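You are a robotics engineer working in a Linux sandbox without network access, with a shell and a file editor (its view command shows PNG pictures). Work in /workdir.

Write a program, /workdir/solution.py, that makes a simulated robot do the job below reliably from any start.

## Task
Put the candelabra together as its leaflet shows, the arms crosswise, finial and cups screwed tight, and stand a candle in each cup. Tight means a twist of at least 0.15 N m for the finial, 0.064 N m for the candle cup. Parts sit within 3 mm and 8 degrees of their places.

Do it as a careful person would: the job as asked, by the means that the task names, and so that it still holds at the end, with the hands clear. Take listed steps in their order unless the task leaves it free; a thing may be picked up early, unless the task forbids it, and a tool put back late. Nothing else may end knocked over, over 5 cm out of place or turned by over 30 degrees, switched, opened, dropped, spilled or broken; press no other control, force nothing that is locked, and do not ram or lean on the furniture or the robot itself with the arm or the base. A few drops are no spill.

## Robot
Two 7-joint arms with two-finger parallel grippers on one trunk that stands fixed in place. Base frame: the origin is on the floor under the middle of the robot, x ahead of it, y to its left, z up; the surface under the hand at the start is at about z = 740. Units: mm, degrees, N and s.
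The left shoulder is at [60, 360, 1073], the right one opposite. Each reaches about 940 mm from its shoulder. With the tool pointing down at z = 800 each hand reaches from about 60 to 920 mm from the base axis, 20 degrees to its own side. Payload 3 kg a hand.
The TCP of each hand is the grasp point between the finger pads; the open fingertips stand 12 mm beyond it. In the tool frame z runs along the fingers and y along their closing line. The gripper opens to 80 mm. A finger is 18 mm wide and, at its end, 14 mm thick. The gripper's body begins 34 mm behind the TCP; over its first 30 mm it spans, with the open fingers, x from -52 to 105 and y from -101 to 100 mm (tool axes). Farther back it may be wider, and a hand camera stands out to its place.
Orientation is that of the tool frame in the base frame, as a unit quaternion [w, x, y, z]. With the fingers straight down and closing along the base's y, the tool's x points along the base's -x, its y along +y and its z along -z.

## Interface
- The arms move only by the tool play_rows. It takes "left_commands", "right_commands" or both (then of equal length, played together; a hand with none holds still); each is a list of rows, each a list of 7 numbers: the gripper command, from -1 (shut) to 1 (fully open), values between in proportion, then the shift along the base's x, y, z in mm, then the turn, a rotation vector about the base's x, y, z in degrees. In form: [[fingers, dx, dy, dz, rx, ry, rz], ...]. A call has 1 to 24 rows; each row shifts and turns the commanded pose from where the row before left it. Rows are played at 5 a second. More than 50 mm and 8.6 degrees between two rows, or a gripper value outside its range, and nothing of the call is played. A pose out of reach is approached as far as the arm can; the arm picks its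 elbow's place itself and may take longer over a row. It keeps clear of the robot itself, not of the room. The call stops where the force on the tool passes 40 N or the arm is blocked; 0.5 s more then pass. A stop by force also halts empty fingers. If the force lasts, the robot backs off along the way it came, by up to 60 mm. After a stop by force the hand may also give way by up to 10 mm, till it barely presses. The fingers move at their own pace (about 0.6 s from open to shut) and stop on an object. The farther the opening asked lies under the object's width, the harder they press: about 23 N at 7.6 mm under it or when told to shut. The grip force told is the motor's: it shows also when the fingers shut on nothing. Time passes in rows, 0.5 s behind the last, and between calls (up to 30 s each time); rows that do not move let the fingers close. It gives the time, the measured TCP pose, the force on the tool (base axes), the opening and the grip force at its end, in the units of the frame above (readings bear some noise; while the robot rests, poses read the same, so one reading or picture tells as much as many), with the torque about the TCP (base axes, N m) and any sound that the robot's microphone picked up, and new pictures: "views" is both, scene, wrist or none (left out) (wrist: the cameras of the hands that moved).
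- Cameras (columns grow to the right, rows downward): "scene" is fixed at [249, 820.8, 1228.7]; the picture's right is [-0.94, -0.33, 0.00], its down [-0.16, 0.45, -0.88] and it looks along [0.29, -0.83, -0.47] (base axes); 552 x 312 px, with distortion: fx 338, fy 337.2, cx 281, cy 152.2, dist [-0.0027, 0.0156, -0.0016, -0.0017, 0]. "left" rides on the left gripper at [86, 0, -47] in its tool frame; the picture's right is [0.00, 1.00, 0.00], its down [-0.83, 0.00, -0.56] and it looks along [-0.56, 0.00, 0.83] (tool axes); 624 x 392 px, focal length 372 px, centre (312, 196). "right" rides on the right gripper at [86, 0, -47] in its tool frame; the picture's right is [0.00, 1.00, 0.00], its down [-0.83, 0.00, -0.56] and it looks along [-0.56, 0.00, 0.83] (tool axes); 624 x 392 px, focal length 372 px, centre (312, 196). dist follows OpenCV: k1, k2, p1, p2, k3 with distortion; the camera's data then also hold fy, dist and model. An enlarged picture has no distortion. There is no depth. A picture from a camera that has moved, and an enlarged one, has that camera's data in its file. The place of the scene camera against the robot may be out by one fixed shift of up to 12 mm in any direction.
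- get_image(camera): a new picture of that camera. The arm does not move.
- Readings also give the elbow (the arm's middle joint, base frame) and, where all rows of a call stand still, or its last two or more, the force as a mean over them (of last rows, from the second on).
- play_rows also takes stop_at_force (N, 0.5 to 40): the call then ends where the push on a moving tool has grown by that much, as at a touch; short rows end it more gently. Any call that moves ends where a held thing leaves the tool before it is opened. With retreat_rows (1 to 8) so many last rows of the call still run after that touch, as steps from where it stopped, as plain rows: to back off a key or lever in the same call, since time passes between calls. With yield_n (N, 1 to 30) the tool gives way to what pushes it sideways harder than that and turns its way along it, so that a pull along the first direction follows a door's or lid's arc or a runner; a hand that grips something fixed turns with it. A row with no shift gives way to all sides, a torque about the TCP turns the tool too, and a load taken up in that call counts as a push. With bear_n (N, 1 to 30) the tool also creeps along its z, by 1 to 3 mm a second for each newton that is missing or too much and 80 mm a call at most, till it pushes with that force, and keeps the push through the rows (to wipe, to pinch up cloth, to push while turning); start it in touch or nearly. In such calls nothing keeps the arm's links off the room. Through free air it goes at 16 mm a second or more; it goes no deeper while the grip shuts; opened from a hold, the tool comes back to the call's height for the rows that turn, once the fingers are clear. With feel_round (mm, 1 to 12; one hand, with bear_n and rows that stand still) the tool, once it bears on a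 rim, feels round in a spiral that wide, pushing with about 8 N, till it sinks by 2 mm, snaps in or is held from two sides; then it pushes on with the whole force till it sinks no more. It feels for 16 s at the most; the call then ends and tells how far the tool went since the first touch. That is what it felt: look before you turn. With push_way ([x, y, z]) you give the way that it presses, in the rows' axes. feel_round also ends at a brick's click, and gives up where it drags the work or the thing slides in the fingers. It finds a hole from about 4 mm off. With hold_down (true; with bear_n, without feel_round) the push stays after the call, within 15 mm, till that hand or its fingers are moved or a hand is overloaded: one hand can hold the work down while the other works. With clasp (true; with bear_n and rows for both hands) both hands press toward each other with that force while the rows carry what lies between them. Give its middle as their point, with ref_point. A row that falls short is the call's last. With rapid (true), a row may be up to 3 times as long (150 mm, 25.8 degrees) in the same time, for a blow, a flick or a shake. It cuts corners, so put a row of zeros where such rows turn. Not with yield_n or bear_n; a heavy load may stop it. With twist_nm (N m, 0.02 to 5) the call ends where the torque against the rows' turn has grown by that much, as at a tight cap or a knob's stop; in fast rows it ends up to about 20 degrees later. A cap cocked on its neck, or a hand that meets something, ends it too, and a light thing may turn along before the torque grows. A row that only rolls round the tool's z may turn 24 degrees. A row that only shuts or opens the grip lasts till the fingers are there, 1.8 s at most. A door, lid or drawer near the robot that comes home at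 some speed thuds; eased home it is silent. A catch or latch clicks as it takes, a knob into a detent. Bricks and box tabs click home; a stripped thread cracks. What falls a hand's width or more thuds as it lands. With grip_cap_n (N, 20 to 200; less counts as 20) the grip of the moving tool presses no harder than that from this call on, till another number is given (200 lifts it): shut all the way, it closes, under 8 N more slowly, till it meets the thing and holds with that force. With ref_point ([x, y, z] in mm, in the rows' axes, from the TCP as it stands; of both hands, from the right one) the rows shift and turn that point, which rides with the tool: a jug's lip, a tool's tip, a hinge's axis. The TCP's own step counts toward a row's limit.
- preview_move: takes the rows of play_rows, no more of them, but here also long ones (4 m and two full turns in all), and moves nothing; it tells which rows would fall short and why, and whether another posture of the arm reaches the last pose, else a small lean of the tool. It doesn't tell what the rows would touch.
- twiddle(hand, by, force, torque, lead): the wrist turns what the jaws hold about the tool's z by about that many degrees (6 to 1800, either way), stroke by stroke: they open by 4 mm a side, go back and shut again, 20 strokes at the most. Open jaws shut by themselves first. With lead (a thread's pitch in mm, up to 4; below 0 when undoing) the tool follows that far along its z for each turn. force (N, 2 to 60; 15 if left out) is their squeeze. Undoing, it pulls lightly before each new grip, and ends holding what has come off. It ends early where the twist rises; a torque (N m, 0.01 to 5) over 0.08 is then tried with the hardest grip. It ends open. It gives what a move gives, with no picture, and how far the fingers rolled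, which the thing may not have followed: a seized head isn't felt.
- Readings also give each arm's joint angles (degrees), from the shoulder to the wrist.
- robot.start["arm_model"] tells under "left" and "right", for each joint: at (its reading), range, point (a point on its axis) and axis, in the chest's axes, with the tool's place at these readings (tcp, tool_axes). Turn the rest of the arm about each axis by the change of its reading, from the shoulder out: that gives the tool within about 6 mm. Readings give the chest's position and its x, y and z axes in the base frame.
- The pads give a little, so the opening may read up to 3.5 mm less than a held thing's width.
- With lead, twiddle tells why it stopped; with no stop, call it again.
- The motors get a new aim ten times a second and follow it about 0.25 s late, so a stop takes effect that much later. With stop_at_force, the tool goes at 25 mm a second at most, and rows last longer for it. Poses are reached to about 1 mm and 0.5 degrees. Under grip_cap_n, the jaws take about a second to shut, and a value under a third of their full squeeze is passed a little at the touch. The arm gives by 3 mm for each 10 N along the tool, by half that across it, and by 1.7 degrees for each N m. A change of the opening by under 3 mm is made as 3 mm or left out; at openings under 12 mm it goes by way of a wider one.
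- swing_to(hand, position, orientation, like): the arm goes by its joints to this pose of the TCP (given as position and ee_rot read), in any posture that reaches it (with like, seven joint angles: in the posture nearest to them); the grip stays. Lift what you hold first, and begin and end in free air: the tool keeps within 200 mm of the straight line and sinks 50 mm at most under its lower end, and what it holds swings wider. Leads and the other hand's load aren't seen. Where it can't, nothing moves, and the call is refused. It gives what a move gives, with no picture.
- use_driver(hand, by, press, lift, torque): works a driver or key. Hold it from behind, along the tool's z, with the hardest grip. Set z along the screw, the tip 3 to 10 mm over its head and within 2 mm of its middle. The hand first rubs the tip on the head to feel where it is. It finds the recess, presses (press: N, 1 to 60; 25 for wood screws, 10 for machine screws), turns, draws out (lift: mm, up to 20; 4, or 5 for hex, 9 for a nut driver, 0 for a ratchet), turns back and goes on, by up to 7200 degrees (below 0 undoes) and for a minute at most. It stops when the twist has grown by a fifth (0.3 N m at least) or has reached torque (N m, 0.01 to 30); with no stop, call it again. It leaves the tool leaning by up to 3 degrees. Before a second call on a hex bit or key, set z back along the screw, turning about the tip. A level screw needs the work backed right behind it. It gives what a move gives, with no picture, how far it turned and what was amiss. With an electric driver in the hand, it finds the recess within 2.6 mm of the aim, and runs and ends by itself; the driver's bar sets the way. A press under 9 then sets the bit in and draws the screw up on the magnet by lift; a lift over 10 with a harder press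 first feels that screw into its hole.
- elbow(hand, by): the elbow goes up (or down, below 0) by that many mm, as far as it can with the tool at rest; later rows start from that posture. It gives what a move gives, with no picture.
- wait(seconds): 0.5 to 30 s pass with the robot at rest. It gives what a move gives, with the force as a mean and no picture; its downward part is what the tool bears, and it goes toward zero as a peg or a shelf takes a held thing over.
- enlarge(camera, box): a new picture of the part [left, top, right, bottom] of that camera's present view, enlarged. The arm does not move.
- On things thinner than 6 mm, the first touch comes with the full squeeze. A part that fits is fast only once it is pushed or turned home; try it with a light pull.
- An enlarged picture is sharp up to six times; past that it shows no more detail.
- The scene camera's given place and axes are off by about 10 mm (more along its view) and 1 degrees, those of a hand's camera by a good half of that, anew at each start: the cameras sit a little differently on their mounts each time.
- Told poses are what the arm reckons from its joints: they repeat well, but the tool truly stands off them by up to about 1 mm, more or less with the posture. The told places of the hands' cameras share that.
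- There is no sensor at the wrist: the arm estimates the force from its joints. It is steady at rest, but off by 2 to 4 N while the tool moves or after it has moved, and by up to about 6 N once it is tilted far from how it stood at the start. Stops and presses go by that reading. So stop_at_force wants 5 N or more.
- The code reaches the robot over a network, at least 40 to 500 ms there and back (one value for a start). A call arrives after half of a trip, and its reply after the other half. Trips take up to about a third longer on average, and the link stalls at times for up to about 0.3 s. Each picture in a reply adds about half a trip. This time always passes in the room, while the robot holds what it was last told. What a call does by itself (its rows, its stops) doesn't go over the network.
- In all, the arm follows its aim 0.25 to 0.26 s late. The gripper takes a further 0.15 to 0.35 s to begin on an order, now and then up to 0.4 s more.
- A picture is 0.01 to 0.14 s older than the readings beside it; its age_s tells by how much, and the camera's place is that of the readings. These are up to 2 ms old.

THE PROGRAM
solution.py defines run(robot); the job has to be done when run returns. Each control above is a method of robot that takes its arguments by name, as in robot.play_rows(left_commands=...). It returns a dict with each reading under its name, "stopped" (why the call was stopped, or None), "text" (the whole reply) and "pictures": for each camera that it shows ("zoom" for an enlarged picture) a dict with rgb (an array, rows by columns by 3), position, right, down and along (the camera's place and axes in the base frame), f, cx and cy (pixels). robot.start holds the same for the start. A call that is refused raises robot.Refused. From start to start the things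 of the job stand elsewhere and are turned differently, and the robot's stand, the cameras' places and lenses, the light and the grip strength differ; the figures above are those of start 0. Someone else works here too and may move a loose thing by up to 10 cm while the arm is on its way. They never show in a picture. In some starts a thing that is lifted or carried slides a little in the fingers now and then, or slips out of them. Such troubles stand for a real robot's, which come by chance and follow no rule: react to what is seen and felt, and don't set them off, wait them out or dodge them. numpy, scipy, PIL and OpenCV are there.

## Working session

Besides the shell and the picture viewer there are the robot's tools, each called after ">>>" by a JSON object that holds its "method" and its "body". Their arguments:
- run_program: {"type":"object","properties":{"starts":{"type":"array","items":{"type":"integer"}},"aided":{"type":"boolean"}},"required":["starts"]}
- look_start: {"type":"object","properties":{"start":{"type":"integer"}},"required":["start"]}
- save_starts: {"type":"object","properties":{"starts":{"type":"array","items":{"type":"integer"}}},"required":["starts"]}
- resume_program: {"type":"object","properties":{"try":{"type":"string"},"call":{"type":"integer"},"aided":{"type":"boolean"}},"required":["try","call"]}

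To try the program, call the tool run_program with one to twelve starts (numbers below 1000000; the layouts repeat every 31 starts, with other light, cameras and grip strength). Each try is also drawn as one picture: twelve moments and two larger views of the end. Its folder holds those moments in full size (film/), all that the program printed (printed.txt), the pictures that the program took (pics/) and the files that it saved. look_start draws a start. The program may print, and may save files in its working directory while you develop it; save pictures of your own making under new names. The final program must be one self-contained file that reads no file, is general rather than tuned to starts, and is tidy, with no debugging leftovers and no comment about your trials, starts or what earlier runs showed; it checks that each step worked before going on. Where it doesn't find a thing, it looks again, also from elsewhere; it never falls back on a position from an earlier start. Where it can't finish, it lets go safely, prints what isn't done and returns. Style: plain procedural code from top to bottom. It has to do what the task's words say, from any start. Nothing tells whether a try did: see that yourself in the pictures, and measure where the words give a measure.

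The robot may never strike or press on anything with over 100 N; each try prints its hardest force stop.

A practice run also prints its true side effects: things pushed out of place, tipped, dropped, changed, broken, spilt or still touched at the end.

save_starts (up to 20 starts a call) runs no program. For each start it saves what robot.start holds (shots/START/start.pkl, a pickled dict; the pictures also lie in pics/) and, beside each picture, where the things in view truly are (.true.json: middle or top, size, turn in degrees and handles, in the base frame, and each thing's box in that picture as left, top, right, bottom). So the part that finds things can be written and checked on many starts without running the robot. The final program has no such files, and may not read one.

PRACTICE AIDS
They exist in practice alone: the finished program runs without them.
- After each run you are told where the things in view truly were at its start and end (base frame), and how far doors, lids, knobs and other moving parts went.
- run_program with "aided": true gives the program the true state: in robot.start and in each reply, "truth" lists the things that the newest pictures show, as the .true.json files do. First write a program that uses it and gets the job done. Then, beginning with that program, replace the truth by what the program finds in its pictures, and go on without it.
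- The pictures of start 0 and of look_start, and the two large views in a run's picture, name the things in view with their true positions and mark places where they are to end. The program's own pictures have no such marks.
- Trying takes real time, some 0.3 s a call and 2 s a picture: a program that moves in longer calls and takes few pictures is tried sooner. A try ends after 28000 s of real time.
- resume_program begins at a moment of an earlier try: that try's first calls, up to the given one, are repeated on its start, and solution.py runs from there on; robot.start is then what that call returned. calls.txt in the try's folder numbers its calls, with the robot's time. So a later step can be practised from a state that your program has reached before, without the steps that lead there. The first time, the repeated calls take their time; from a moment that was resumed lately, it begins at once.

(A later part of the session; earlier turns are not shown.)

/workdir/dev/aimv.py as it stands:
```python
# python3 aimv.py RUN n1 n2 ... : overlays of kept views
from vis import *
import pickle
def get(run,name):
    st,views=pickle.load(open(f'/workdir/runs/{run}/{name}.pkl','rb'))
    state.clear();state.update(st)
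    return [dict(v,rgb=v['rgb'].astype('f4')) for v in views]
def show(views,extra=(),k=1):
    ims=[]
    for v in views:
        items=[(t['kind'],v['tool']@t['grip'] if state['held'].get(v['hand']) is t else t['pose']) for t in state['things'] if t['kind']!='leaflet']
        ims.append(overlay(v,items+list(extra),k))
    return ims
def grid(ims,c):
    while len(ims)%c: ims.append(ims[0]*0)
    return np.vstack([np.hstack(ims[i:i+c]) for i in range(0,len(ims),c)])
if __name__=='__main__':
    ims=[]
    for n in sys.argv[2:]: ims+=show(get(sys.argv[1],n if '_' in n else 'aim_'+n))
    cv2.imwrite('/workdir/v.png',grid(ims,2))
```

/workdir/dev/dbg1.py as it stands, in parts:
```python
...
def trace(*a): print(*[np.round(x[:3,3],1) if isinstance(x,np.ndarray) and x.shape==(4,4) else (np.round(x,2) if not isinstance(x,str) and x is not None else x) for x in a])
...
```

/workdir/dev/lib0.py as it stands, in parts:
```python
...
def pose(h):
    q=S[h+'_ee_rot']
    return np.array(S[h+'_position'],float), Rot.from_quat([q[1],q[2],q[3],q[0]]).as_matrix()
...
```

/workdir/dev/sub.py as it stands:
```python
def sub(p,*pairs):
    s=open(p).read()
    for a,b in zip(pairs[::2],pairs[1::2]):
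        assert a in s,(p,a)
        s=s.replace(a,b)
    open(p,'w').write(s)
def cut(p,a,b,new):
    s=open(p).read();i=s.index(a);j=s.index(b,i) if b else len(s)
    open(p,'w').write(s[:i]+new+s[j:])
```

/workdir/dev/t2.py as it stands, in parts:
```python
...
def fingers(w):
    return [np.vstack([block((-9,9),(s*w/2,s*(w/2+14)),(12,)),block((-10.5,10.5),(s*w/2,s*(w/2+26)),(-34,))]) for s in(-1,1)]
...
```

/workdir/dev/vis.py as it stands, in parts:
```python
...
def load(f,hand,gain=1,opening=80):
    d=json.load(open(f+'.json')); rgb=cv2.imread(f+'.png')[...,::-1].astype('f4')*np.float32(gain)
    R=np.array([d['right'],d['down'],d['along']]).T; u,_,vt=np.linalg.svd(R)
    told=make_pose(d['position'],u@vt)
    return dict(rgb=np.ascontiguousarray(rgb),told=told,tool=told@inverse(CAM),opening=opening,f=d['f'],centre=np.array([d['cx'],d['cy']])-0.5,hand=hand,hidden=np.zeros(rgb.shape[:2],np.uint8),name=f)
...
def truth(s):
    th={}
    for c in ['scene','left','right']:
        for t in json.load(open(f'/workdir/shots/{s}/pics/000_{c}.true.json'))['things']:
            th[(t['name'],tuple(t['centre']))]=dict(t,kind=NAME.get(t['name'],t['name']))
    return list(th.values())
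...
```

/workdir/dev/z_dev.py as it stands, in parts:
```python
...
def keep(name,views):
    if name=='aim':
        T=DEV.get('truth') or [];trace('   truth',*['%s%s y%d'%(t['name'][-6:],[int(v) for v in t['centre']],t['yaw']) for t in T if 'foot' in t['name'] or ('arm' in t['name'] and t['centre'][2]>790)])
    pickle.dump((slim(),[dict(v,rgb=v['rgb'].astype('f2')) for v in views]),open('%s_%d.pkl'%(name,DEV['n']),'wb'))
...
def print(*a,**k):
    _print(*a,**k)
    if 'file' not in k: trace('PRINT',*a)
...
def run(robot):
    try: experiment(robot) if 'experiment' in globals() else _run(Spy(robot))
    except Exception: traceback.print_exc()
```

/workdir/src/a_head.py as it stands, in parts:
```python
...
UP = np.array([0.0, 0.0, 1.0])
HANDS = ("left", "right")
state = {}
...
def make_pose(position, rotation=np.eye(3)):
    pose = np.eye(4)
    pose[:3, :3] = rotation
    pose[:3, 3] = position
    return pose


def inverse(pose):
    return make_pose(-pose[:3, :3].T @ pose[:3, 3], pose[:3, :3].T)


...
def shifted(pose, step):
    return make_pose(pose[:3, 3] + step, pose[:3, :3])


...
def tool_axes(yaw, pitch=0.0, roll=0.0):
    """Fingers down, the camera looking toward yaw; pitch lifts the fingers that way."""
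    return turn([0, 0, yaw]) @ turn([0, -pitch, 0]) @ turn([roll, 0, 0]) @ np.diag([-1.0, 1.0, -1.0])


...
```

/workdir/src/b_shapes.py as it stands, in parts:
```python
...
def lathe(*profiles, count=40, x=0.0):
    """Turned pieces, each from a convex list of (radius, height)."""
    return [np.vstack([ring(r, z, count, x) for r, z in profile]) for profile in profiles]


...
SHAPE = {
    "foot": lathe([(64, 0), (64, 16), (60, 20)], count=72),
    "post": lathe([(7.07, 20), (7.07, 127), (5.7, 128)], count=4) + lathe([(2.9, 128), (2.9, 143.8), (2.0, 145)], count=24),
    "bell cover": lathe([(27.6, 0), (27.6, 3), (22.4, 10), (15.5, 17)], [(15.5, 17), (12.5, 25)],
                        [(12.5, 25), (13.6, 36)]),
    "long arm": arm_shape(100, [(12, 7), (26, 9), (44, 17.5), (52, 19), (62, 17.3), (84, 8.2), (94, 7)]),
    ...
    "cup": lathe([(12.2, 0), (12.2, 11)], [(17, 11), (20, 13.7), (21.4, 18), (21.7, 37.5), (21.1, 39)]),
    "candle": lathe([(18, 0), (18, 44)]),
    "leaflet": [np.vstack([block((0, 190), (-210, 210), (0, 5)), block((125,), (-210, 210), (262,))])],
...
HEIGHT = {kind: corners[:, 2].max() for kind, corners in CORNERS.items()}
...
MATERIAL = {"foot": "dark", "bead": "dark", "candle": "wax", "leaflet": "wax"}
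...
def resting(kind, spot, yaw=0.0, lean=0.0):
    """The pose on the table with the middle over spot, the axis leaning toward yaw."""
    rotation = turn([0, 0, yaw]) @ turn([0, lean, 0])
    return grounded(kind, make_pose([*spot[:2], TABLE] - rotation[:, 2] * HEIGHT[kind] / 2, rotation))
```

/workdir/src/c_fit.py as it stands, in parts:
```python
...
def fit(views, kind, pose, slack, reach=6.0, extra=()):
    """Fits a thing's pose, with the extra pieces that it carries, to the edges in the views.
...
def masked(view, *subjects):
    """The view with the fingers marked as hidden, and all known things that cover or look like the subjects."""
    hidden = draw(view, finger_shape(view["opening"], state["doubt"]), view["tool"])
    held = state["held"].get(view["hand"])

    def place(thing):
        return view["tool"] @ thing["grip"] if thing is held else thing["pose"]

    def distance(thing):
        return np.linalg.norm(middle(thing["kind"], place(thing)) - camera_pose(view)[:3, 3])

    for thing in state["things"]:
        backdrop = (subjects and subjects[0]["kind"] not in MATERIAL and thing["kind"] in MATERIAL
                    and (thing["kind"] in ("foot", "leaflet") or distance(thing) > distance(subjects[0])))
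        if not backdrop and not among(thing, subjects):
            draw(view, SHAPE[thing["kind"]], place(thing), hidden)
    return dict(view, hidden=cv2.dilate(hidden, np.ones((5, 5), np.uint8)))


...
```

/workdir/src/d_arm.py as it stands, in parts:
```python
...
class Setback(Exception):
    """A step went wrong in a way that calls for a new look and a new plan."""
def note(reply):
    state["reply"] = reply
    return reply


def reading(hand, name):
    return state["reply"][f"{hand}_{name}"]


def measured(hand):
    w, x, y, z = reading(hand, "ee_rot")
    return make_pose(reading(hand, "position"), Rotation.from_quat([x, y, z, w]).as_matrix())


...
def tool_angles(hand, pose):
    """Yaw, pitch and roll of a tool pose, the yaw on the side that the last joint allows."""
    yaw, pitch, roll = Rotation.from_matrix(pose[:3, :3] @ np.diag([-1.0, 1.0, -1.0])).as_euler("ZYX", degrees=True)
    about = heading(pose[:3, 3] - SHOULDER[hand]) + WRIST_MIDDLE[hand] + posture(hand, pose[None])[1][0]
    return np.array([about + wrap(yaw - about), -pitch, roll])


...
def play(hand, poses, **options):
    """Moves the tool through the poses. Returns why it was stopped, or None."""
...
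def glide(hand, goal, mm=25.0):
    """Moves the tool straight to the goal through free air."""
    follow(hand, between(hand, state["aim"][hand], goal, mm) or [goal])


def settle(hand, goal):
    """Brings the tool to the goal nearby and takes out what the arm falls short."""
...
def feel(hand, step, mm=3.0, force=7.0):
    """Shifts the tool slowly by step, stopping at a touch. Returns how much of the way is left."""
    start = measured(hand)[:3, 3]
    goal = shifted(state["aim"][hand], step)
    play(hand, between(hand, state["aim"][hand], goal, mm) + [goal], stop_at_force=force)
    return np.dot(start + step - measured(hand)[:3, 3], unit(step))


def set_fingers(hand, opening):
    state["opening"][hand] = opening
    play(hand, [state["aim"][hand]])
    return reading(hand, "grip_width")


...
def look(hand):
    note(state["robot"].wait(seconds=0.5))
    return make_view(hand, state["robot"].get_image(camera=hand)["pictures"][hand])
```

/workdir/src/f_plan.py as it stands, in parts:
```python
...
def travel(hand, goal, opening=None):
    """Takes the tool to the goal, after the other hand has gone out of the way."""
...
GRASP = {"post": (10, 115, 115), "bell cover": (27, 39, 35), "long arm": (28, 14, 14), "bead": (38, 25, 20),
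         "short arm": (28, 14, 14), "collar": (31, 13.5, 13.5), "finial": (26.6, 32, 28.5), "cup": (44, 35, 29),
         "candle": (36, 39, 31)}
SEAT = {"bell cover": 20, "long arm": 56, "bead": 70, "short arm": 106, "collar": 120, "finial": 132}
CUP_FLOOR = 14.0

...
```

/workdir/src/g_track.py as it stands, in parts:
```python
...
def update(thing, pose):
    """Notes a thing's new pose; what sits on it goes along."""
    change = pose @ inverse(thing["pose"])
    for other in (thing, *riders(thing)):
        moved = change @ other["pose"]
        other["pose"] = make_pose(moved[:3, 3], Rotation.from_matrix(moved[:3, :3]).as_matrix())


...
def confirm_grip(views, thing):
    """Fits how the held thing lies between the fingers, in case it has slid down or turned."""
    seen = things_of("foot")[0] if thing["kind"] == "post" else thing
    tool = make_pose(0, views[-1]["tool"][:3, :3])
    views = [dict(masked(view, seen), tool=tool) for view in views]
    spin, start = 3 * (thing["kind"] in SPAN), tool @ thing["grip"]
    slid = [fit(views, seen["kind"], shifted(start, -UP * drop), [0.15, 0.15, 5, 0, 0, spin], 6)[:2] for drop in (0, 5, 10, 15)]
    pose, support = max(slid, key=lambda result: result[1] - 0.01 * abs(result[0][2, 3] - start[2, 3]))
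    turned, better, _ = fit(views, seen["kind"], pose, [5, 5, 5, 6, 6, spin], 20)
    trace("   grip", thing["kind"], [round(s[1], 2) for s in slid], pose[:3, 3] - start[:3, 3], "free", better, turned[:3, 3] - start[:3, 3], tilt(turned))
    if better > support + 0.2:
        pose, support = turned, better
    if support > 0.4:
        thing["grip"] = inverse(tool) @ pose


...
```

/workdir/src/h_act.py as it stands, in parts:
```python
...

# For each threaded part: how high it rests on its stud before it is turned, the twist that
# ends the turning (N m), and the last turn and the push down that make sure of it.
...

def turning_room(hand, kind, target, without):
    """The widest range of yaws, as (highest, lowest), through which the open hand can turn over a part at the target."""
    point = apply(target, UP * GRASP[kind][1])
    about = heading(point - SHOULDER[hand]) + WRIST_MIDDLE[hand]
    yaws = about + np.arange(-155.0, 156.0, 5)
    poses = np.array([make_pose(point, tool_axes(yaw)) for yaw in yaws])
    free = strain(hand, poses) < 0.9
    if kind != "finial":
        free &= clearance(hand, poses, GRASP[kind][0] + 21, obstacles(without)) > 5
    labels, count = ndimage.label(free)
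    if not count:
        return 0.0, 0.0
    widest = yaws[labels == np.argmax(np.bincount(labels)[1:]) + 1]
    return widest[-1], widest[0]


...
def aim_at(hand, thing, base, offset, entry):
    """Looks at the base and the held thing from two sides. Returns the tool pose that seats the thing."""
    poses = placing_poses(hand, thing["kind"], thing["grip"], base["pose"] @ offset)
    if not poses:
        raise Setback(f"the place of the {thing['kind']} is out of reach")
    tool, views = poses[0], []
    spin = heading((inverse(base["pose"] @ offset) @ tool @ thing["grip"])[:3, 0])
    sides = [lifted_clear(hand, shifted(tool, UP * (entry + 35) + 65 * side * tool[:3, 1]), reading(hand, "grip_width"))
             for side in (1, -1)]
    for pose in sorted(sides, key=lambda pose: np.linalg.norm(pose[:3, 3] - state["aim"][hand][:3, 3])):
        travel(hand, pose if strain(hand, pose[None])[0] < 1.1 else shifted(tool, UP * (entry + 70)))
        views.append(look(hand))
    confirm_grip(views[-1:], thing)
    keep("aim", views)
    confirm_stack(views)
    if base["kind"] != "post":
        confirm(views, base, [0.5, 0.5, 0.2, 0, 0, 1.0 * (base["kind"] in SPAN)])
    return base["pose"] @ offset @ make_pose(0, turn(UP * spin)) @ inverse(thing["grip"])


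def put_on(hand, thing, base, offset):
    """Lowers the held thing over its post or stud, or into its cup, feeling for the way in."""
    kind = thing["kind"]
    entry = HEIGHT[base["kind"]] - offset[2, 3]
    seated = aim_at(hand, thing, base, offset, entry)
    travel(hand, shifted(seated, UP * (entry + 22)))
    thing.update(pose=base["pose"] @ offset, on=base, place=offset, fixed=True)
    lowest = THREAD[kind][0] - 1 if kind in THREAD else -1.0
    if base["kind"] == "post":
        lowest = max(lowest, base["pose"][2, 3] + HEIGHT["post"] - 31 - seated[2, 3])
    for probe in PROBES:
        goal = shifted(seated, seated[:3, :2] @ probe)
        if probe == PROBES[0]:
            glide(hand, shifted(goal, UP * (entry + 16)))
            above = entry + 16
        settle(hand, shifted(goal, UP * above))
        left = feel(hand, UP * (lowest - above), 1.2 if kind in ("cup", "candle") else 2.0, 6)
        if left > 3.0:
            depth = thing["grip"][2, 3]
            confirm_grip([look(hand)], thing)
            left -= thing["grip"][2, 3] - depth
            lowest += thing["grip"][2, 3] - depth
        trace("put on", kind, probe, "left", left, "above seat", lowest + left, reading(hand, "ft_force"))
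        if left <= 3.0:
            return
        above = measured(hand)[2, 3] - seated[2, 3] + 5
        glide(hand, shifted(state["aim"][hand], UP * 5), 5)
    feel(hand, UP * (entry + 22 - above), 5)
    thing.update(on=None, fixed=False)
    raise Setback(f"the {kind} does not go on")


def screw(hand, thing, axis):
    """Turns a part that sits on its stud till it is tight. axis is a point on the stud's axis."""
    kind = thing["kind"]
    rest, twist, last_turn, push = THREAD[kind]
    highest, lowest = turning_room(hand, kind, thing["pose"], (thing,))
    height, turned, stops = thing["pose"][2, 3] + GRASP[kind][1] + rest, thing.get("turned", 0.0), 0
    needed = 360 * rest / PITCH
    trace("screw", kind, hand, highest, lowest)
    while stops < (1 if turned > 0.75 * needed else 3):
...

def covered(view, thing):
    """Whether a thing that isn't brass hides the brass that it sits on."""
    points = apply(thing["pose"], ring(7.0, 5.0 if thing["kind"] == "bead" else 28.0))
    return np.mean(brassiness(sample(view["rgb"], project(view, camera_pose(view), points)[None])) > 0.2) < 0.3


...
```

```bash
cd /workdir/dev; cat > runviews.py <<'EOF'
from dbg1 import *
def all_views(run,cp,lo,hi):
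    st=pickle.load(open(f'/workdir/runs/{run}/{cp}.pkl','rb'));state.clear();state.update(st)
    out=[]
    for f in sorted(glob.glob(f'/workdir/runs/{run}/pics/*_left.png')+glob.glob(f'/workdir/runs/{run}/pics/*_right.png'),key=lambda f:int(os.path.basename(f).split('_')[0])):
        n,h=os.path.basename(f)[:-4].split('_');n=int(n)
        if n==0 or not lo<=n<=hi: continue
        out.append(load(f[:-4],h,state['gain'][h]))
    pk=pickle.load(open(f'/workdir/shots/{int(run.split("start")[1])}/start.pkl','rb'))
    for h in HANDS:
        w,x,y,z=pk[h+'_ee_rot'];T=make_pose(pk[h+'_position'],Rotation.from_quat([x,y,z,w]).as_matrix())
        M=inverse(T)@load(f'/workdir/runs/{run}/pics/000_{h}',h)['told']
        for v in out:
            if v['hand']==h: v['tool']=v['told']@inverse(M)
    return out
EOF
cat > dbg4.py <<'EOF'
from runviews import *
R=[]
for run,cp in(('025_start5','cp_641'),('025_start3','cp_551')):
    views=all_views(run,cp,0,1300)
    for t in truth(int(run[-1])):
        if t['kind']!='candle': continue
        for v in views:
            if np.linalg.norm(v['tool'][:3,3]-[*t['centre'][:2],839])<6:
                v['opening']=60;state['things']=[];mv=masked(v);res=[]
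                for r,h in[(17.5,40),(17.5,41),(17.5,42),(17.5,43),(18,41),(18,42),(18,44)]:
                    SHAPE['candle']=lathe([(r,0),(r,h)])
                    p,s,sh=fit([mv],'candle',resting('candle',t['centre']),[30,30,None,0,0,0],6);res.append((float(round(-v['tool'][:2,0]@(p[:2,3]-t['centre'][:2]),1)),round(s,2)))
                print(res);R.append(res);last=v
print(np.mean(R,0).T.round(2))
EOF
python3 dbg4.py
```

```text
[(2.4, 0.41), (3.1, 0.5), (3.5, 0.58), (1.9, 0.65), (1.5, 0.3), (2.0, 0.31), (0.9, 1.0)]
[(0.6, 0.5), (0.6, 0.51), (0.6, 0.55), (0.7, 0.64), (1.3, 0.72), (1.4, 0.85), (1.2, 0.97)]
[(-1.9, 0.55), (-1.9, 0.56), (-1.9, 0.56), (-1.9, 0.54), (-1.2, 0.71), (-1.2, 0.73), (-1.3, 0.91)]
[(-0.5, 0.6), (-0.5, 0.65), (-0.4, 0.69), (-0.3, 0.75), (2.0, 0.79), (0.8, 0.92), (-0.1, 0.84)]
[(-0.2, 0.59), (-0.1, 0.63), (-0.1, 0.75), (0.1, 0.77), (0.7, 0.75), (0.9, 0.95), (0.4, 0.56)]
[(0.8, 0.6), (0.8, 0.65), (0.9, 0.68), (0.9, 0.75), (1.5, 0.72), (1.6, 0.85), (1.4, 0.62)]
[(1.7, 0.65), (0.8, 0.68), (-2.3, 0.77), (-2.2, 0.78), (-1.5, 0.78), (-1.4, 0.95), (-1.8, 0.65)]
[[ 0.41  0.4   0.04 -0.11  0.61  0.59  0.1 ]
 [ 0.56  0.6   0.65  0.7   0.68  0.79  0.79]]
```

```bash
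cd /workdir; awk '{n=substr($1,2)+0; if(n>=273&&n<=398) print}' runs/025_start5/log.txt | grep -vE "elbow|reply" | cut -c1-170; cd dev; python3 aimv.py 025_start5 308 391
```

```text
#273 t406    fit post 0.90 [0.3, -0.3, 0.0] <550.2,60.6,740.0 y2.2 t0.0>
#273 t406    fit long arm 0.94 [0.0, 0.0, 0.0] <550.2,60.6,796.0 y1.9 t0.0>
#273 t406    fit short arm 0.89 [0.0, 0.0, 0.0] <550.2,60.6,846.0 y91.9 t0.0>
#273 t406    fit post 0.89 [0.0, 0.0, 0.0] <550.2,60.6,740.0 y2.2 t0.0>
#273 t406    fit collar 1.00 [0.3, 0.0, 0.2] <550.5,60.6,860.2 y2.2 t0.0>
#273 t406 seated collar 0.22
#273 t406 CHECKPOINT collar
#273 t406   truth a foot[550, 60] y0 t0 z740.0  cover[551, 61] y158 t0 z760.0 ng arm[550, 61] y-178 t0 z796.0 k bead[550, 60] y-21 t0 z810.0 rt arm[550, 60] y92 t0 z846.0
#273 t406 shift finial left <634.6,138.0,754.9 y73.8 t92.2> <640.0,200.0,740.0 y-104.0 t0.0>
#276 t411    fit finial 0.93 [0.5, -1.0, -0.4] <635.1,137.0,754.4 y74.5 t91.5>
#281 t420 width finial left 26.00 40.60 [-106.4, 29.5, 2.3]
#286 t432    grip finial [0.73, 0.73, 0.93, 0.6] [-0.0, -0.0, -3.9] free 0.80 [-0.2, 0.0, -3.2] 0.14
#289 t439 set down finial -2.50
#294 t446    fit finial 0.86 [-0.5, -0.3, 0.0] <638.2,200.1,740.0 y-104.0 t0.0>
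#299 t454 width finial left 26.00 41.10 [70.0, -0.3, -0.1]
#308 t467    grip finial [0.93, 0.93, 0.0, 0.06] [0.0, -0.0, 0.2] free 1.00 [-0.0, -0.2, -0.0] 2.41
#308 t467    truth a foot[550, 60, 812] y0 ng arm[550, 61, 808] y-178 rt arm[550, 60, 857] y92
#308 t467    fit post 0.87 [-0.6, 0.5, 0.0] <549.7,61.1,740.0 y2.2 t0.0>
#308 t467    fit long arm 0.88 [0.0, 0.0, 0.0] <549.7,61.1,796.0 y1.9 t0.0>
#308 t467    fit short arm 0.84 [0.0, 0.0, 0.0] <549.7,61.1,846.0 y91.8 t0.0>
#308 t467    fit post 0.87 [0.0, 0.0, 0.0] <549.7,61.1,740.0 y2.2 t0.0>
#316 t477    grip finial [0.95, 0.91, 0.0, 0.0] [-0.0, 0.0, -0.6] free 1.00 [-0.9, -1.0, 0.5] 1.57
#316 t477 put on finial (0, 0) left 7.09 above seat 12.70 [-1.1, -1.3, -1.2]
#323 t484    grip finial [0.95, 0.95, 0.0, 0.0] [-0.0, 0.0, 0.1] free 1.00 [-1.2, -1.6, 1.7] 1.76
#323 t484 put on finial (1.6, 0) left 8.10 above seat 13.63 [-1.9, -1.1, 0.0]
#330 t491    grip finial [0.95, 0.95, 0.0, 0.0] [-0.0, 0.0, 0.0] free 1.00 [-0.8, -1.0, 1.0] 0.47
#330 t491 put on finial (-1.6, 0) left 8.14 above seat 13.63 [-2.3, -1.5, -0.7]
#337 t498    grip finial [0.95, 0.95, 0.0, 0.0] [-0.0, -0.0, 0.0] free 1.00 [-1.1, -1.5, 1.2] 1.34
#337 t498 put on finial (0, 1.6) left 7.46 above seat 12.93 [-1.6, -2.1, 0.1]
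#344 t505    grip finial [0.9, 0.86, 0.0, 0.09] [-0.0, -0.0, 0.1] free 0.95 [-0.8, -1.0, 1.5] 1.89
#344 t505 put on finial (0, -1.6) left 6.96 above seat 12.33 [-2.9, -1.8, 0.8]
#351 t512    grip finial [0.89, 0.89, 0.0, 0.0] [0.0, -0.0, -0.2] free 1.00 [-1.5, -1.9, 2.0] 2.16
#351 t512 put on finial (3.2, 0) left 8.13 above seat 13.73 [-1.3, -0.3, -0.3]
#358 t519    grip finial [0.96, 0.96, 0.0, 0.13] [0.0, -0.0, -0.0] free 0.96 [-0.4, -0.6, 0.5] 0.66
#358 t519 put on finial (-3.2, 0) left 7.40 above seat 13.03 [-2.2, -0.9, 1.3]
#360 t522 PRINT setback: the finial does not go on
#370 t536    grip finial [0.88, 0.88, 0.06, 0.1] [-0.1, -0.0, 0.9] free 1.00 [-0.2, -0.1, 0.4] 3.28
#373 t543 set down finial 0.30
#378 t548    fit finial 0.77 [0.1, -0.0, 0.0] <440.5,180.0,740.0 y116.0 t0.0>
#383 t556 width finial left 26.00 40.70 [-69.6, -0.1, -0.3]
#391 t566    grip finial [0.95, 0.95, 0.07, 0.05] [-0.2, -0.1, 0.6] free 1.00 [-0.5, 0.3, 0.6] 2.95
#391 t566    truth a foot[550, 60, 812] y0 ng arm[550, 61, 808] y-178 rt arm[550, 60, 857] y92
#391 t566    fit post 0.89 [0.5, -0.1, 0.0] <550.2,61.0,740.0 y2.2 t0.0>
#391 t566    fit long arm 0.96 [0.0, 0.0, 0.0] <550.2,61.0,796.0 y1.9 t0.0>
#391 t566    fit short arm 0.83 [0.0, 0.0, 0.0] <550.2,61.0,846.0 y91.8 t0.0>
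#391 t566    fit post 0.89 [0.0, -0.0, 0.0] <550.2,61.0,740.0 y2.2 t0.0>
#397 t575 put on finial (0, 0) left 1.60 above seat 6.60 [-0.8, -0.7, -4.2]
#398 t576 CHECKPOINT screw
#398 t576   truth a foot[550, 60] y0 t0 z740.0  cover[551, 61] y158 t0 z760.0 ng arm[550, 61] y-178 t0 z796.0 k bead[550, 60] y-21 t0 z810.0 rt arm[550, 60] y92 t0 z846.0
#398 t576 screw finial left 78.62 -231.38
```

View /workdir/v.png

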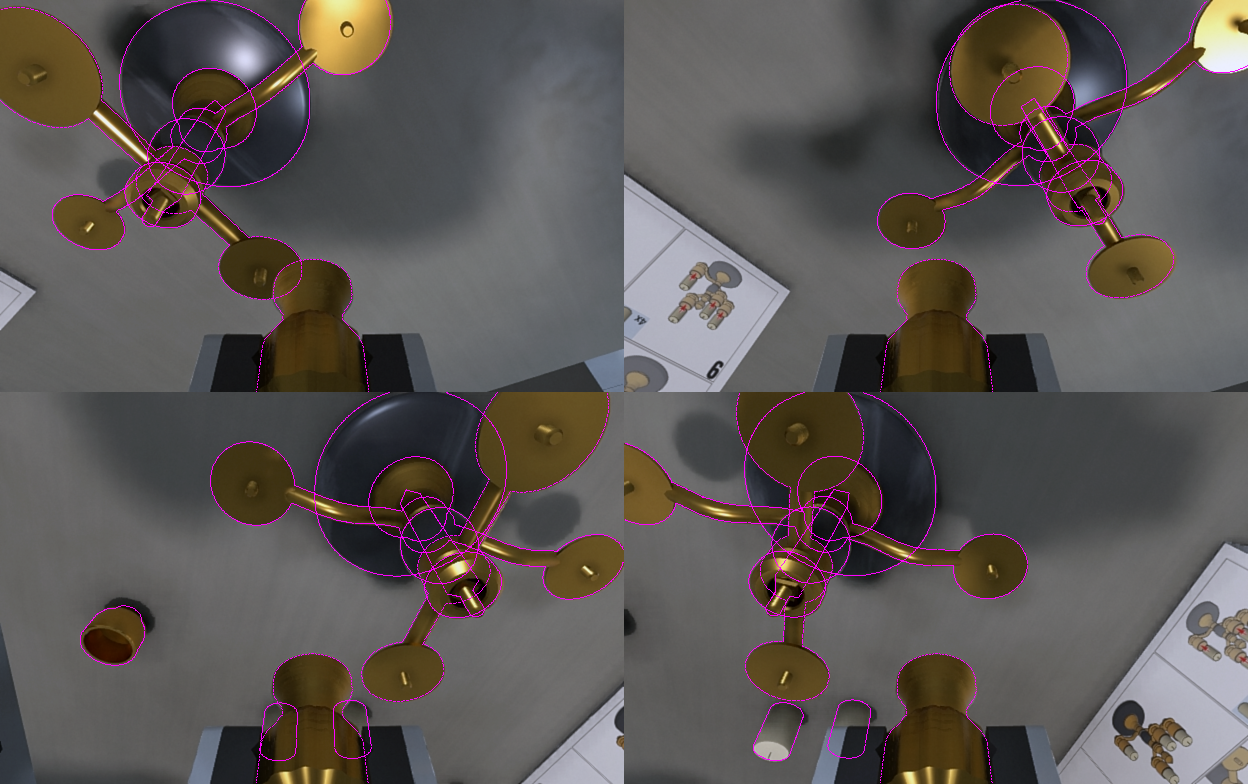

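```bash
cd /workdir; for r in 025_start3 025_start5; do for n in $(grep snug runs/$r/log.txt | sed 's/#\([0-9]*\).*/\1/'); do awk -v n=$n '$1>=n-5 && $1<=n+1' runs/$r/joints.txt | sed -E 's/ e \[[^]]*\]//; s/ j \[([^]]*), ([-0-9]+)\]/ j7 \2/' | cut -c1-130; echo; done; done | head -75; grep "twiddle" runs/025_start3/log.txt | cut -c1-250 | head
```

```text
327 play_ l 592 [580.2, -60.4, 904.7] [-61.6, 0.1, -0.2] j7 -16 F [1.1, -1.2, -1.9] 0.06 w 38.1
328 play_ l 597 [580.0, -60.1, 905.0] [71.3, 0.2, 0.3] j7 108 F [0.9, -1.0, -1.9] 0.07 w 38.1
329 twidd l 610 [581.2, -59.7, 905.2] [56.5, 0.3, -0.0] j7 94 F [-0.8, -1.6, -0.6] 0.17 w 41.9
330 play_ l 615 [581.4, -59.6, 905.0] [-84.1, 0.0, 0.3] j7 -36 F [1.5, -1.0, -1.6] -0.01 w 38.9
331 play_ l 616 [580.7, -59.7, 904.9] [-84.1, 0.0, 0.3] j7 -36 F [-0.6, -0.9, -1.1] 0.06 w 26.2
332 play_ l 619 [580.7, -60.7, 905.0] [-93.6, 0.3, 0.0] j7 -45 F [-0.3, -2.7, 2.3] 0.04 w 25.9
333 play_ l 620 [580.7, -60.6, 905.0] [-93.7, 0.2, 0.0] j7 -45 F [0.8, 0.0, -0.8] -0.08 w 38.9

384 twidd r 773 [681.6, -60.6, 844.7] [115.9, 0.2, -0.0] j7 -80 F [0.8, -0.4, -0.3] 0.19 w 64.0
385 play_ r 777 [681.7, -59.9, 844.1] [225.8, -0.1, 0.4] j7 -180 F [-0.1, 1.1, 1.1] 0.1 w 56.0
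386 twidd r 794 [681.2, -60.4, 843.9] [128.2, -0.3, 0.0] j7 -91 F [-0.3, -0.1, 1.2] 0.07 w 65.1
387 play_ r 796 [682.0, -61.0, 844.0] [170.9, -0.1, 0.2] j7 -130 F [0.4, 1.3, 1.1] 0.0 w 56.1
388 play_ r 798 [682.0, -61.1, 844.1] [170.9, -0.1, 0.1] j7 -130 F [0.4, 1.4, 1.1] -0.01 w 42.6
389 play_ r 799 [681.7, -61.1, 844.1] [168.1, -0.1, 0.1] j7 -127 F [0.6, -0.6, 1.0] 0.68 w 42.8
390 play_ r 800 [681.5, -60.8, 844.0] [166.9, -0.1, 0.1] j7 -126 F [0.5, 0.2, 0.4] 0.0 w 55.9

435 twidd r 940 [481.1, -59.0, 844.7] [-64.6, 0.3, 0.0] j7 99 F [-0.5, -0.4, 0.2] 0.0 w 65.0
436 play_ r 944 [481.0, -59.1, 844.5] [60.9, 0.1, -0.1] j7 -18 F [0.7, 1.1, 0.7] 0.13 w 55.9
437 twidd r 960 [479.9, -58.5, 844.3] [-22.1, 0.1, 0.0] j7 59 F [0.5, -0.2, -0.1] -0.07 w 64.0
438 play_ r 961 [480.2, -58.7, 844.4] [-2.2, 0.1, 0.0] j7 41 F [0.4, 0.1, 0.3] 0.14 w 56.0
439 play_ r 963 [480.1, -58.7, 844.4] [-2.2, 0.2, 0.0] j7 41 F [0.4, 0.1, 0.3] 0.12 w 42.8
440 play_ r 964 [480.1, -58.6, 844.4] [-5.6, 0.2, 0.0] j7 44 F [1.2, -0.8, 0.5] 0.39 w 42.8
441 play_ r 965 [480.1, -58.6, 844.4] [-6.1, 0.2, 0.0] j7 45 F [1.0, -0.4, 0.0] 0.02 w 55.9

492 twidd r 1114 [580.8, 5.4, 895.7] [25.0, -0.1, 0.0] j7 14 F [0.4, 0.0, 1.6] -0.1 w 64.7
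493 play_ r 1118 [580.3, 6.4, 893.5] [150.2, 0.2, -0.3] j7 -101 F [-0.5, -0.7, 0.1] 0.01 w 55.7
494 twidd r 1133 [580.0, 4.9, 893.5] [64.2, 0.3, -0.0] j7 -22 F [-0.6, 1.2, 0.1] -0.04 w 65.4
495 play_ r 1135 [579.9, 4.7, 893.5] [87.2, 0.2, 0.0] j7 -43 F [-0.2, 1.2, -0.9] -0.2 w 56.4
496 play_ r 1137 [580.1, 4.8, 893.5] [87.2, 0.2, 0.1] j7 -43 F [-0.1, 1.2, -0.6] -0.23 w 42.4
497 play_ r 1138 [580.1, 4.8, 893.4] [84.3, 0.1, 0.1] j7 -41 F [0.1, 0.4, 0.4] 0.2 w 42.4
498 play_ r 1139 [580.0, 4.8, 893.4] [83.4, 0.1, 0.1] j7 -40 F [0.0, 0.2, -0.1] -0.1 w 56.4

542 twidd r 1278 [576.2, -123.5, 895.4] [24.6, -0.3, 0.1] j7 3 F [-0.8, 1.3, 1.1] 0.04 w 64.3
543 play_ r 1282 [577.2, -124.0, 895.9] [149.9, 0.0, -0.1] j7 -116 F [1.3, -0.5, 1.7] -0.02 w 56.1
544 twidd r 1298 [576.6, -123.3, 895.8] [61.8, 0.4, 0.0] j7 -33 F [0.1, 0.4, 0.9] -0.05 w 65.0
545 play_ r 1300 [577.1, -123.5, 895.4] [87.2, -0.0, 0.2] j7 -56 F [1.7, -0.6, 2.1] 0.02 w 55.9
546 play_ r 1302 [576.8, -123.6, 895.1] [87.4, -0.0, 0.0] j7 -56 F [1.3, -0.5, 2.4] -0.03 w 42.4
547 play_ r 1303 [575.5, -122.4, 895.3] [84.3, -0.1, 0.1] j7 -53 F [-3.3, 0.0, 3.1] 0.47 w 42.4
548 play_ r 1305 [575.4, -122.4, 895.3] [84.3, -0.2, -0.0] j7 -53 F [1.9, -0.1, 2.3] -0.04 w 56.4

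419 play_ l 719 [550.1, 60.4, 904.4] [-54.0, -0.0, 0.0] j7 -17 F [-1.4, -0.8, 1.2] 0.11 w 38.4
420 play_ l 723 [550.3, 59.9, 904.5] [78.4, -0.4, 0.0] j7 109 F [0.5, -2.4, -0.2] -0.04 w 38.4
421 twidd l 736 [549.5, 60.0, 904.1] [74.0, -0.3, 0.1] j7 105 F [-1.5, -2.4, 0.0] -0.02 w 41.2
422 play_ l 740 [549.3, 59.9, 903.8] [-76.1, -0.1, -0.1] j7 -38 F [-2.2, -1.9, 0.3] -0.06 w 38.4
423 play_ l 742 [549.8, 59.9, 904.1] [-76.1, -0.1, -0.1] j7 -38 F [0.1, -1.8, 0.6] 0.08 w 26.0
424 play_ l 745 [549.7, 59.9, 904.1] [-85.5, -0.2, 0.0] j7 -47 F [-3.0, -1.8, 3.9] 0.56 w 26.0
425 play_ l 746 [549.7, 59.9, 904.0] [-85.5, -0.2, 0.0] j7 -47 F [-1.8, -2.6, -0.8] 0.15 w 38.8

476 twidd r 905 [650.5, 63.8, 845.9] [120.7, -0.0, 0.3] j7 -76 F [-0.3, -1.1, 2.2] 0.1 w 65.1
477 play_ r 909 [650.8, 63.6, 845.6] [235.8, -0.2, -0.1] j7 -182 F [-0.6, 0.8, -0.5] 0.0 w 56.1
478 twidd r 925 [650.3, 63.8, 845.6] [214.6, 0.3, 0.0] j7 -162 F [1.2, -0.9, -1.1] 0.03 w 64.8
479 play_ r 927 [650.2, 64.3, 845.7] [178.1, -0.1, -0.1] j7 -128 F [-0.7, -1.7, -0.8] -0.02 w 55.8
480 play_ r 928 [650.3, 64.1, 845.7] [178.2, -0.1, -0.1] j7 -129 F [-0.6, -1.6, -0.9] -0.05 w 42.5
481 play_ r 930 [650.4, 62.7, 845.7] [175.4, -0.1, -0.0] j7 -126 F [-3.1, -5.9, 1.1] 0.58 w 42.5
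482 play_ r 931 [650.9, 64.2, 845.6] [174.4, -0.1, -0.0] j7 -125 F [0.0, -0.7, -0.2] -0.03 w 55.5

529 twidd r 1077 [449.5, 63.1, 845.5] [-62.7, 0.0, 0.2] j7 108 F [-1.1, -1.4, -0.3] 0.12 w 64.8
530 play_ r 1082 [448.8, 63.4, 845.9] [62.4, -0.2, 0.1] j7 -5 F [0.4, -0.7, 1.3] -0.06 w 55.8
531 twidd r 1098 [448.8, 63.8, 845.8] [-23.7, -0.1, -0.1] j7 73 F [-1.9, -0.8, -0.1] 0.11 w 65.4
532 play_ r 1099 [448.8, 63.8, 845.9] [-0.1, -0.1, -0.1] j7 52 F [-0.4, -0.4, 0.5] 0.0 w 55.5
533 play_ r 1101 [448.7, 63.8, 846.0] [-0.1, -0.0, 0.0] j7 52 F [-0.3, -0.3, 0.5] -0.04 w 41.9
534 play_ r 1103 [448.5, 64.6, 846.2] [-2.6, -0.0, 0.0] j7 54 F [1.0, 2.6, 0.0] 0.74 w 41.9
535 play_ r 1104 [449.1, 63.3, 845.8] [-4.1, -0.0, 0.0] j7 55 F [0.8, -0.4, -0.6] -0.03 w 55.8

580 twidd r 1251 [550.8, 126.0, 894.5] [24.7, -0.2, 0.0] j7 24 F [-1.9, 0.2, 0.4] -0.03 w 64.8
581 play_ r 1255 [550.8, 126.6, 896.2] [149.7, -0.1, -0.3] j7 -91 F [-1.1, -1.9, 2.6] 0.12 w 55.8
582 twidd r 1271 [550.9, 125.6, 895.9] [64.0, 0.2, 0.0] j7 -12 F [0.5, 0.4, 1.0] 0.01 w 65.4
583 play_ r 1273 [550.8, 125.3, 895.8] [87.2, 0.2, -0.1] j7 -33 F [-0.1, 0.6, 0.6] 0.07 w 56.4
584 play_ r 1275 [551.0, 125.4, 895.9] [87.2, 0.2, 0.0] j7 -33 F [-0.1, 0.3, 0.8] 0.03 w 41.9
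585 play_ r 1276 [551.8, 124.8, 895.8] [83.7, 0.2, 0.0] j7 -30 F [1.3, -1.0, 0.9] 0.48 w 41.9
586 play_ r 1278 [550.7, 125.4, 896.0] [83.2, 0.2, 0.0] j7 -30 F [-1.6, -0.5, 1.0] 0.07 w 55.8

632 twidd r 1422 [544.4, -3.3, 896.5] [26.3, -0.1, -0.1] j7 14 F [0.5, 0.8, 0.8] -0.02 w 64.2
633 play_ r 1426 [544.3, -3.5, 896.4] [151.4, -0.2, -0.1] j7 -102 F [2.5, 1.9, -0.3] -0.03 w 56.1
634 twidd r 1442 [543.4, -3.6, 895.8] [54.3, 0.1, 0.1] j7 -12 F [-0.9, -0.3, 0.1] 0.07 w 65.1
#329 t610    twiddle 2171.00 the twist at the wrist rose to the torque asked for [56.5, 0.3, -0.0]
#386 t794    twiddle 1054.00 the twist at the wrist rose to the torque asked for [128.2, -0.3, 0.0]
#437 t960    twiddle 1064.00 the twist at the wrist rose to the torque asked for [-22.1, 0.1, 0.0]
#494 t1133    twiddle 1064.00 the twist at the wrist rose to the torque asked for [64.2, 0.3, -0.0]
#544 t1298    twiddle 1064.00 the twist at the wrist rose to the torque asked for [61.8, 0.4, 0.0]
```

```bash
cd /workdir/dev; python3 aimv.py 025_start3 875 793; grep -E "twiddle|fit post" ../runs/025_start3/log.txt | awk '{n=substr($1,2)+0; if(n>=290&&n<=345) print}' | cut -c1-120;  grep twiddle ../runs/025_start5/log.txt | cut -c1-120
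```

```text
#292 t437    fit post 0.89 [0.3, 0.4, 0.0] <581.4,-60.3,740.0 y0.1 t0.0>
#292 t437    fit post 0.90 [-0.0, 0.0, 0.0] <581.4,-60.3,740.0 y0.1 t0.0>
#329 t610    twiddle 2171.00 the twist at the wrist rose to the torque asked for [56.5, 0.3, -0.0]
#336 t623    fit post 0.93 [-0.2, -0.3, 0.0] <581.2,-60.6,740.0 y0.1 t0.0>
#336 t623    fit post 0.92 [-0.1, 0.0, 0.0] <581.1,-60.6,740.0 y0.1 t0.0>
#421 t736    twiddle 2172.00 the twist at the wrist rose to the torque asked for [74.0, -0.3, 0.1]
#478 t925    twiddle 1067.00 the twist at the wrist rose to the torque asked for [214.6, 0.3, 0.0]
#531 t1098    twiddle 1064.00 the twist at the wrist rose to the torque asked for [-23.7, -0.1, -0.1]
#582 t1271    twiddle 1064.00 the twist at the wrist rose to the torque asked for [64.0, 0.2, 0.0]
#634 t1442    twiddle 1085.00 the twist at the wrist rose to the torque asked for [54.3, 0.1, 0.1]
```

View /workdir/v.png

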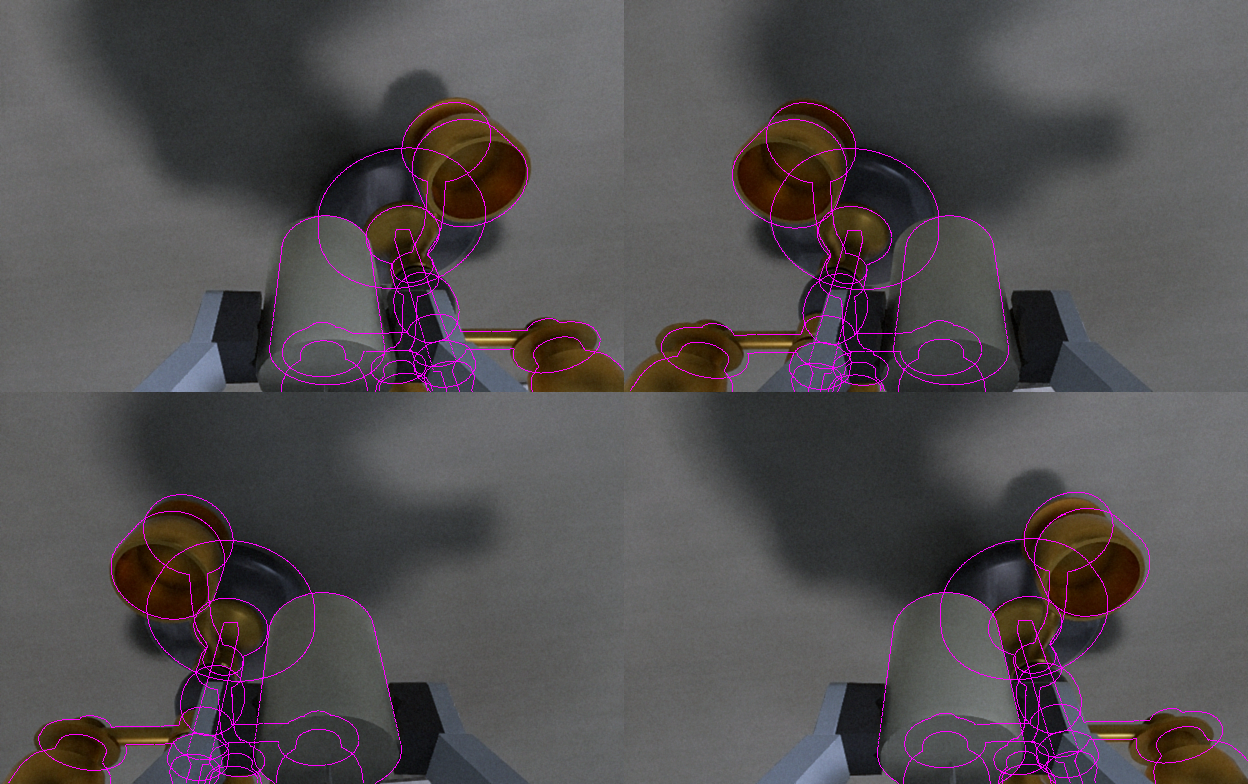

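```bash
cd /workdir/dev; python3 - <<'EOF'
from sub import *
sub('../src/b_shapes.py','lathe([(18, 0), (18, 44)])','lathe([(18, 0), (18, 43)])')
sub('../src/f_plan.py','CUP_FLOOR = 14.0','CUP_FLOOR = 17.0','"candle": (36, 39, 31)','"candle": (36, 37, 31)')
sub('../src/c_fit.py','''        backdrop = (subjects and subjects[0]["kind"] not in MATERIAL and thing["kind"] in MATERIAL
''','''        backdrop = (subjects and MATERIAL.get(subjects[0]["kind"]) != MATERIAL.get(thing["kind"])
''')
sub('../src/g_track.py','''    """Fits how the held thing lies between the fingers, in case it has slid down or turned."""''',
'''    """Fits how the held thing lies between the fingers. Returns how far it has slid since the last look."""''',
'''    if support > 0.4:
        thing["grip"] = inverse(tool) @ pose
''','''    if support < 0.4:
        return 0.0
    thing["grip"] = inverse(tool) @ pose
    return np.linalg.norm(pose[:3, 3] - start[:3, 3])
''','for drop in (0, 5, 10, 15)]','for drop in range(0, 21, 5)]')
cut('../src/h_act.py','# For each threaded part','def turning_room','''# For each threaded part: how high it rests on its stud before it is turned, the twist (N m) that
# ends the turning, the twist that is then felt with shut fingers, and the push down meanwhile.
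THREAD = {"finial": (6.0, 0.2, 0.27, 2.5), "cup": (3.0, 0.14, 0.2, 0.0)}
PITCH = 1.0
PROBES = sorted(((1.3 * (i + j / 2), 1.126 * j) for i in range(-2, 3) for j in range(-2, 3) if abs(i + j) < 3),
                key=lambda probe: np.hypot(probe[0], 1.2 * probe[1]))


''')
sub('../src/h_act.py','''    confirm_grip(views[-1:], thing)
    keep("aim", views)
''','''    slid = confirm_grip(views[-1:], thing)
    keep("aim", views)
    if slid > 8:
        raise Setback(f"the {thing['kind']} has slid in the fingers")
''','[0.5, 0.5, 0.2, 0, 0, 1.0','[0.5, 0.5, 0, 0, 0, 1.0')
cut('../src/h_act.py','def put_on','def covered','''def put_on(hand, thing, base, offset):
    """Lowers the held thing over its post or stud, or into its cup, feeling for the way in."""
    kind = thing["kind"]
    entry = HEIGHT[base["kind"]] - offset[2, 3]
    seated = aim_at(hand, thing, base, offset, entry)
    travel(hand, shifted(seated, UP * (entry + 22)))
    thing.update(pose=base["pose"] @ offset, on=base, place=offset, fixed=True)
    lowest, enough = (THREAD[kind][0] - 1 if kind in THREAD else -1.0), 3.0
    if base["kind"] == "post":
        lowest = max(lowest, base["pose"][2, 3] + HEIGHT["post"] - 31 - seated[2, 3])
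    if kind == "candle":
        enough = entry - 6
    above = entry + 16
    glide(hand, shifted(seated, UP * above))
    for count, probe in enumerate(PROBES):
        settle(hand, shifted(seated, seated[:3, :2] @ probe + UP * above))
        left = feel(hand, UP * (lowest - above), 1.2 if kind in ("cup", "candle") else 2.0, 6)
        if left > enough and count % 6 == 0:
            depth = thing["grip"][2, 3]
            confirm_grip([look(hand)], thing)
            left -= thing["grip"][2, 3] - depth
            lowest += thing["grip"][2, 3] - depth
        trace("put on", kind, np.array(probe), "left", left, "above seat", lowest + left, reading(hand, "ft_force"))
        if left <= enough:
            return
        above = measured(hand)[2, 3] - seated[2, 3] + 4
        glide(hand, shifted(state["aim"][hand], UP * 4), 5)
    feel(hand, UP * (entry + 22 - above), 5)
    thing.update(on=None, fixed=False)
    raise Setback(f"the {kind} does not go on")


def feel_tight(hand, kind, yaw):
    """Grips a part hard and turns it on by small steps. Tells whether it has resisted with enough twist."""
    _, _, twist, push = THREAD[kind]
    point = state["aim"][hand][:3, 3]
    glide(hand, make_pose(point, tool_axes(yaw + 4)))
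    glide(hand, make_pose(point, tool_axes(yaw)))
    set_fingers(hand, 0)
    point = point - UP * push
    play(hand, [make_pose(point, tool_axes(yaw))] * 2)
    idle = reading(hand, "ft_torque")[2]
    for angle in np.cumsum(np.linspace(1.0, 3.0, 18 if kind == "finial" else 8)):
        play(hand, [make_pose(point, tool_axes(yaw - angle))] * 2)
        trace("   snug", angle, reading(hand, "ft_torque")[2] - idle, reading(hand, "ft_force"), reading(hand, "grip_width"))
        if reading(hand, "ft_torque")[2] - idle > twist:
            return True
    set_fingers(hand, GRASP[kind][0] + 12)
    return False


def screw(hand, thing, axis):
    """Turns a part that sits on its stud till it is tight. axis is a point on the stud's axis."""
    kind = thing["kind"]
    rest, twist = THREAD[kind][:2]
    highest, lowest = turning_room(hand, kind, thing["pose"], (thing,))
    height, turned, stops = thing["pose"][2, 3] + GRASP[kind][1] + rest, thing.get("turned", 0.0), 0
    needed = 360 * rest / PITCH
    trace("screw", kind, hand, highest, lowest)
    while not thing.get("tight"):
        if turned > 1.7 * needed or highest - lowest < 25:
            raise Setback(f"the {kind} does not get tight")
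        state["opening"][hand] = GRASP[kind][0] + 12
        glide(hand, make_pose([*axis[:2], height - min(turned, needed) / 360 * PITCH], tool_axes(highest)))
        reply = note(state["robot"].twiddle(hand=hand, by=float(highest - lowest), lead=PITCH, torque=twist))
        state["aim"][hand] = measured(hand)
        thing["turned"] = turned = turned + reply["fingers rolled"]
        stops = stops + 1 if reply["stopped"] else 0
        if reply["stopped"]:
            trace("   twiddle", turned, reply["stopped"], tool_angles(hand, measured(hand)))
            if "twist" not in reply["stopped"] and "too hard" not in reply["stopped"]:
                raise Setback(f"turning the {kind}: {reply['stopped']}")
            state["opening"][hand] = GRASP[kind][0] + 12
            thing["tight"] = feel_tight(hand, kind, min(highest - 5, (highest + lowest) / 2 + 10)) or stops == 3


''')
EOF
grep -n "glide(hand, make_pose(point, tool_axes(yaw + 4" ../src/h_act.py; cat t7.py
```

```text
189:    glide(hand, make_pose(point, tool_axes(yaw + 4)))
from vis import *
import pickle
R=pickle.load(open('rooms.pkl','rb'))
def scene(s):
    reset();tb,e,L=R[s]
    state['table']=dict(right=-650 if tb['right']<-625 else -600,left=490 if tb['right']<-625 else 540,front=min(tb['front'],300) if s<12 else 300)
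    if L: p=make_pose([L[0]['centre'][0]-94,L[0]['centre'][1],740],turn(UP*(L[0]['yaw']+90)))
    elif e: p=e[0]
    else: p=make_pose([900,-40,740])
    state['things']=[dict(kind='leaflet',pose=p,fixed=True)]
    for u in truth(s):
        k=u['kind']
        if k=='leaflet':continue
        p=resting(k,u['centre'],u['yaw']+180,90) if k=='finial' else resting(k,u['centre'],u['yaw'])
        state['things'].append(dict(kind=k,pose=p,fixed=k=='foot'))
        if k=='foot': state['things'].append(dict(kind='post',pose=p,fixed=True));state['things'][-2]['on']=state['things'][-1]
    state['aim']=dict(PARK)
def go(hand,goal,op,log):
    if route(hand,state['aim'][hand],goal,op,held_load(hand),2.5) is None: log.append('NOROUTE');print(hand,state['aim'][hand][:3,3].round(),tool_angles(hand,state['aim'][hand]).round(),goal[:3,3].round(),tool_angles(hand,goal).round())
    state['aim']=dict(PARK);state['aim'][hand]=goal
def shift(t,site,log):
    p=plan_shift(t,site)
    if p is None: log.append(f"CANNOT {t['kind']} {t['pose'][:2,3].round()}");return False
    hand,g,op,pose=p;go(hand,backed(g,HOVER),op,log);t['grip']=inverse(g)@t['pose'];state['held'][hand]=t;state['aim'][hand]=shifted(g,UP*20)
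    if t['kind']=='post': things_of('foot')[0]['pose']=pose
    tool=pose@inverse(t['grip']);go(hand,shifted(tool,UP*25),op,log);state['held']={}
    log.append(f"{t['kind'][:4]}({tool_angles(hand,g)[1]:.0f}>{tool_angles(hand,tool)[1]:.0f})"+(f"{hand[0]}{pose[:2,3].round()}{heading(pose[:3,2]):.0f}" if tilt(pose)>45 else ''));t['pose']=pose;state['aim'][hand]=backed(tool,HOVER);return True
if __name__=='__main__':
  for s in map(int,sys.argv[1:]):
    scene(s);t0=time.process_time();log=[]
    site=choose_site()
    for t in in_the_way(site): shift(t,site,log)
    post=things_of('post')[0]
    if np.linalg.norm(site[:3,3]-post['pose'][:3,3])>1: shift(post,site,log)
    log.append('|')
    for part in finished(site)[2:]:
        c=[t for t in loose_things() if t['kind']==part['kind']]
        if not c: log.append('absent');continue
        t=min(c,key=lambda t:np.linalg.norm(t['pose'][:2,3]-site[:2,3]))
        H=able_hands(part['kind'],part['pose'])
        if len(H)<2: log.append('only'+H[0]+part['kind'])
        for k in range(4):
            G=good_grasps(t,(0,),H) if tilt(t['pose'])<20 else []
            if G:
                hand,g,op=G[0];go(hand,backed(g,HOVER),op,log)
                c=clearance(hand,[g],op,obstacles([t]))[0]
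                if c<8: log.append(f"tight {t['kind']} {c:.0f}")
                t['grip']=inverse(g)@t['pose'];state['held'][hand]=t;state['aim'][hand]=shifted(g,UP*20)
                go(hand,lifted_clear(hand,shifted(placing_poses(hand,t['kind'],t['grip'],part['pose'])[0],UP*40),30),30,log);state['held']={}
                if t['kind'] in THREAD: log.append('w%d'%np.subtract(*turning_room(hand,t['kind'],part['pose'],())))
                break
            if not shift(t,site,log):break
        t['pose']=part['pose'];t['fixed']=True
    print(s,site[:2,3].round(),round(heading(site[:3,0])),' '.join(log),round(time.process_time()-t0))
```

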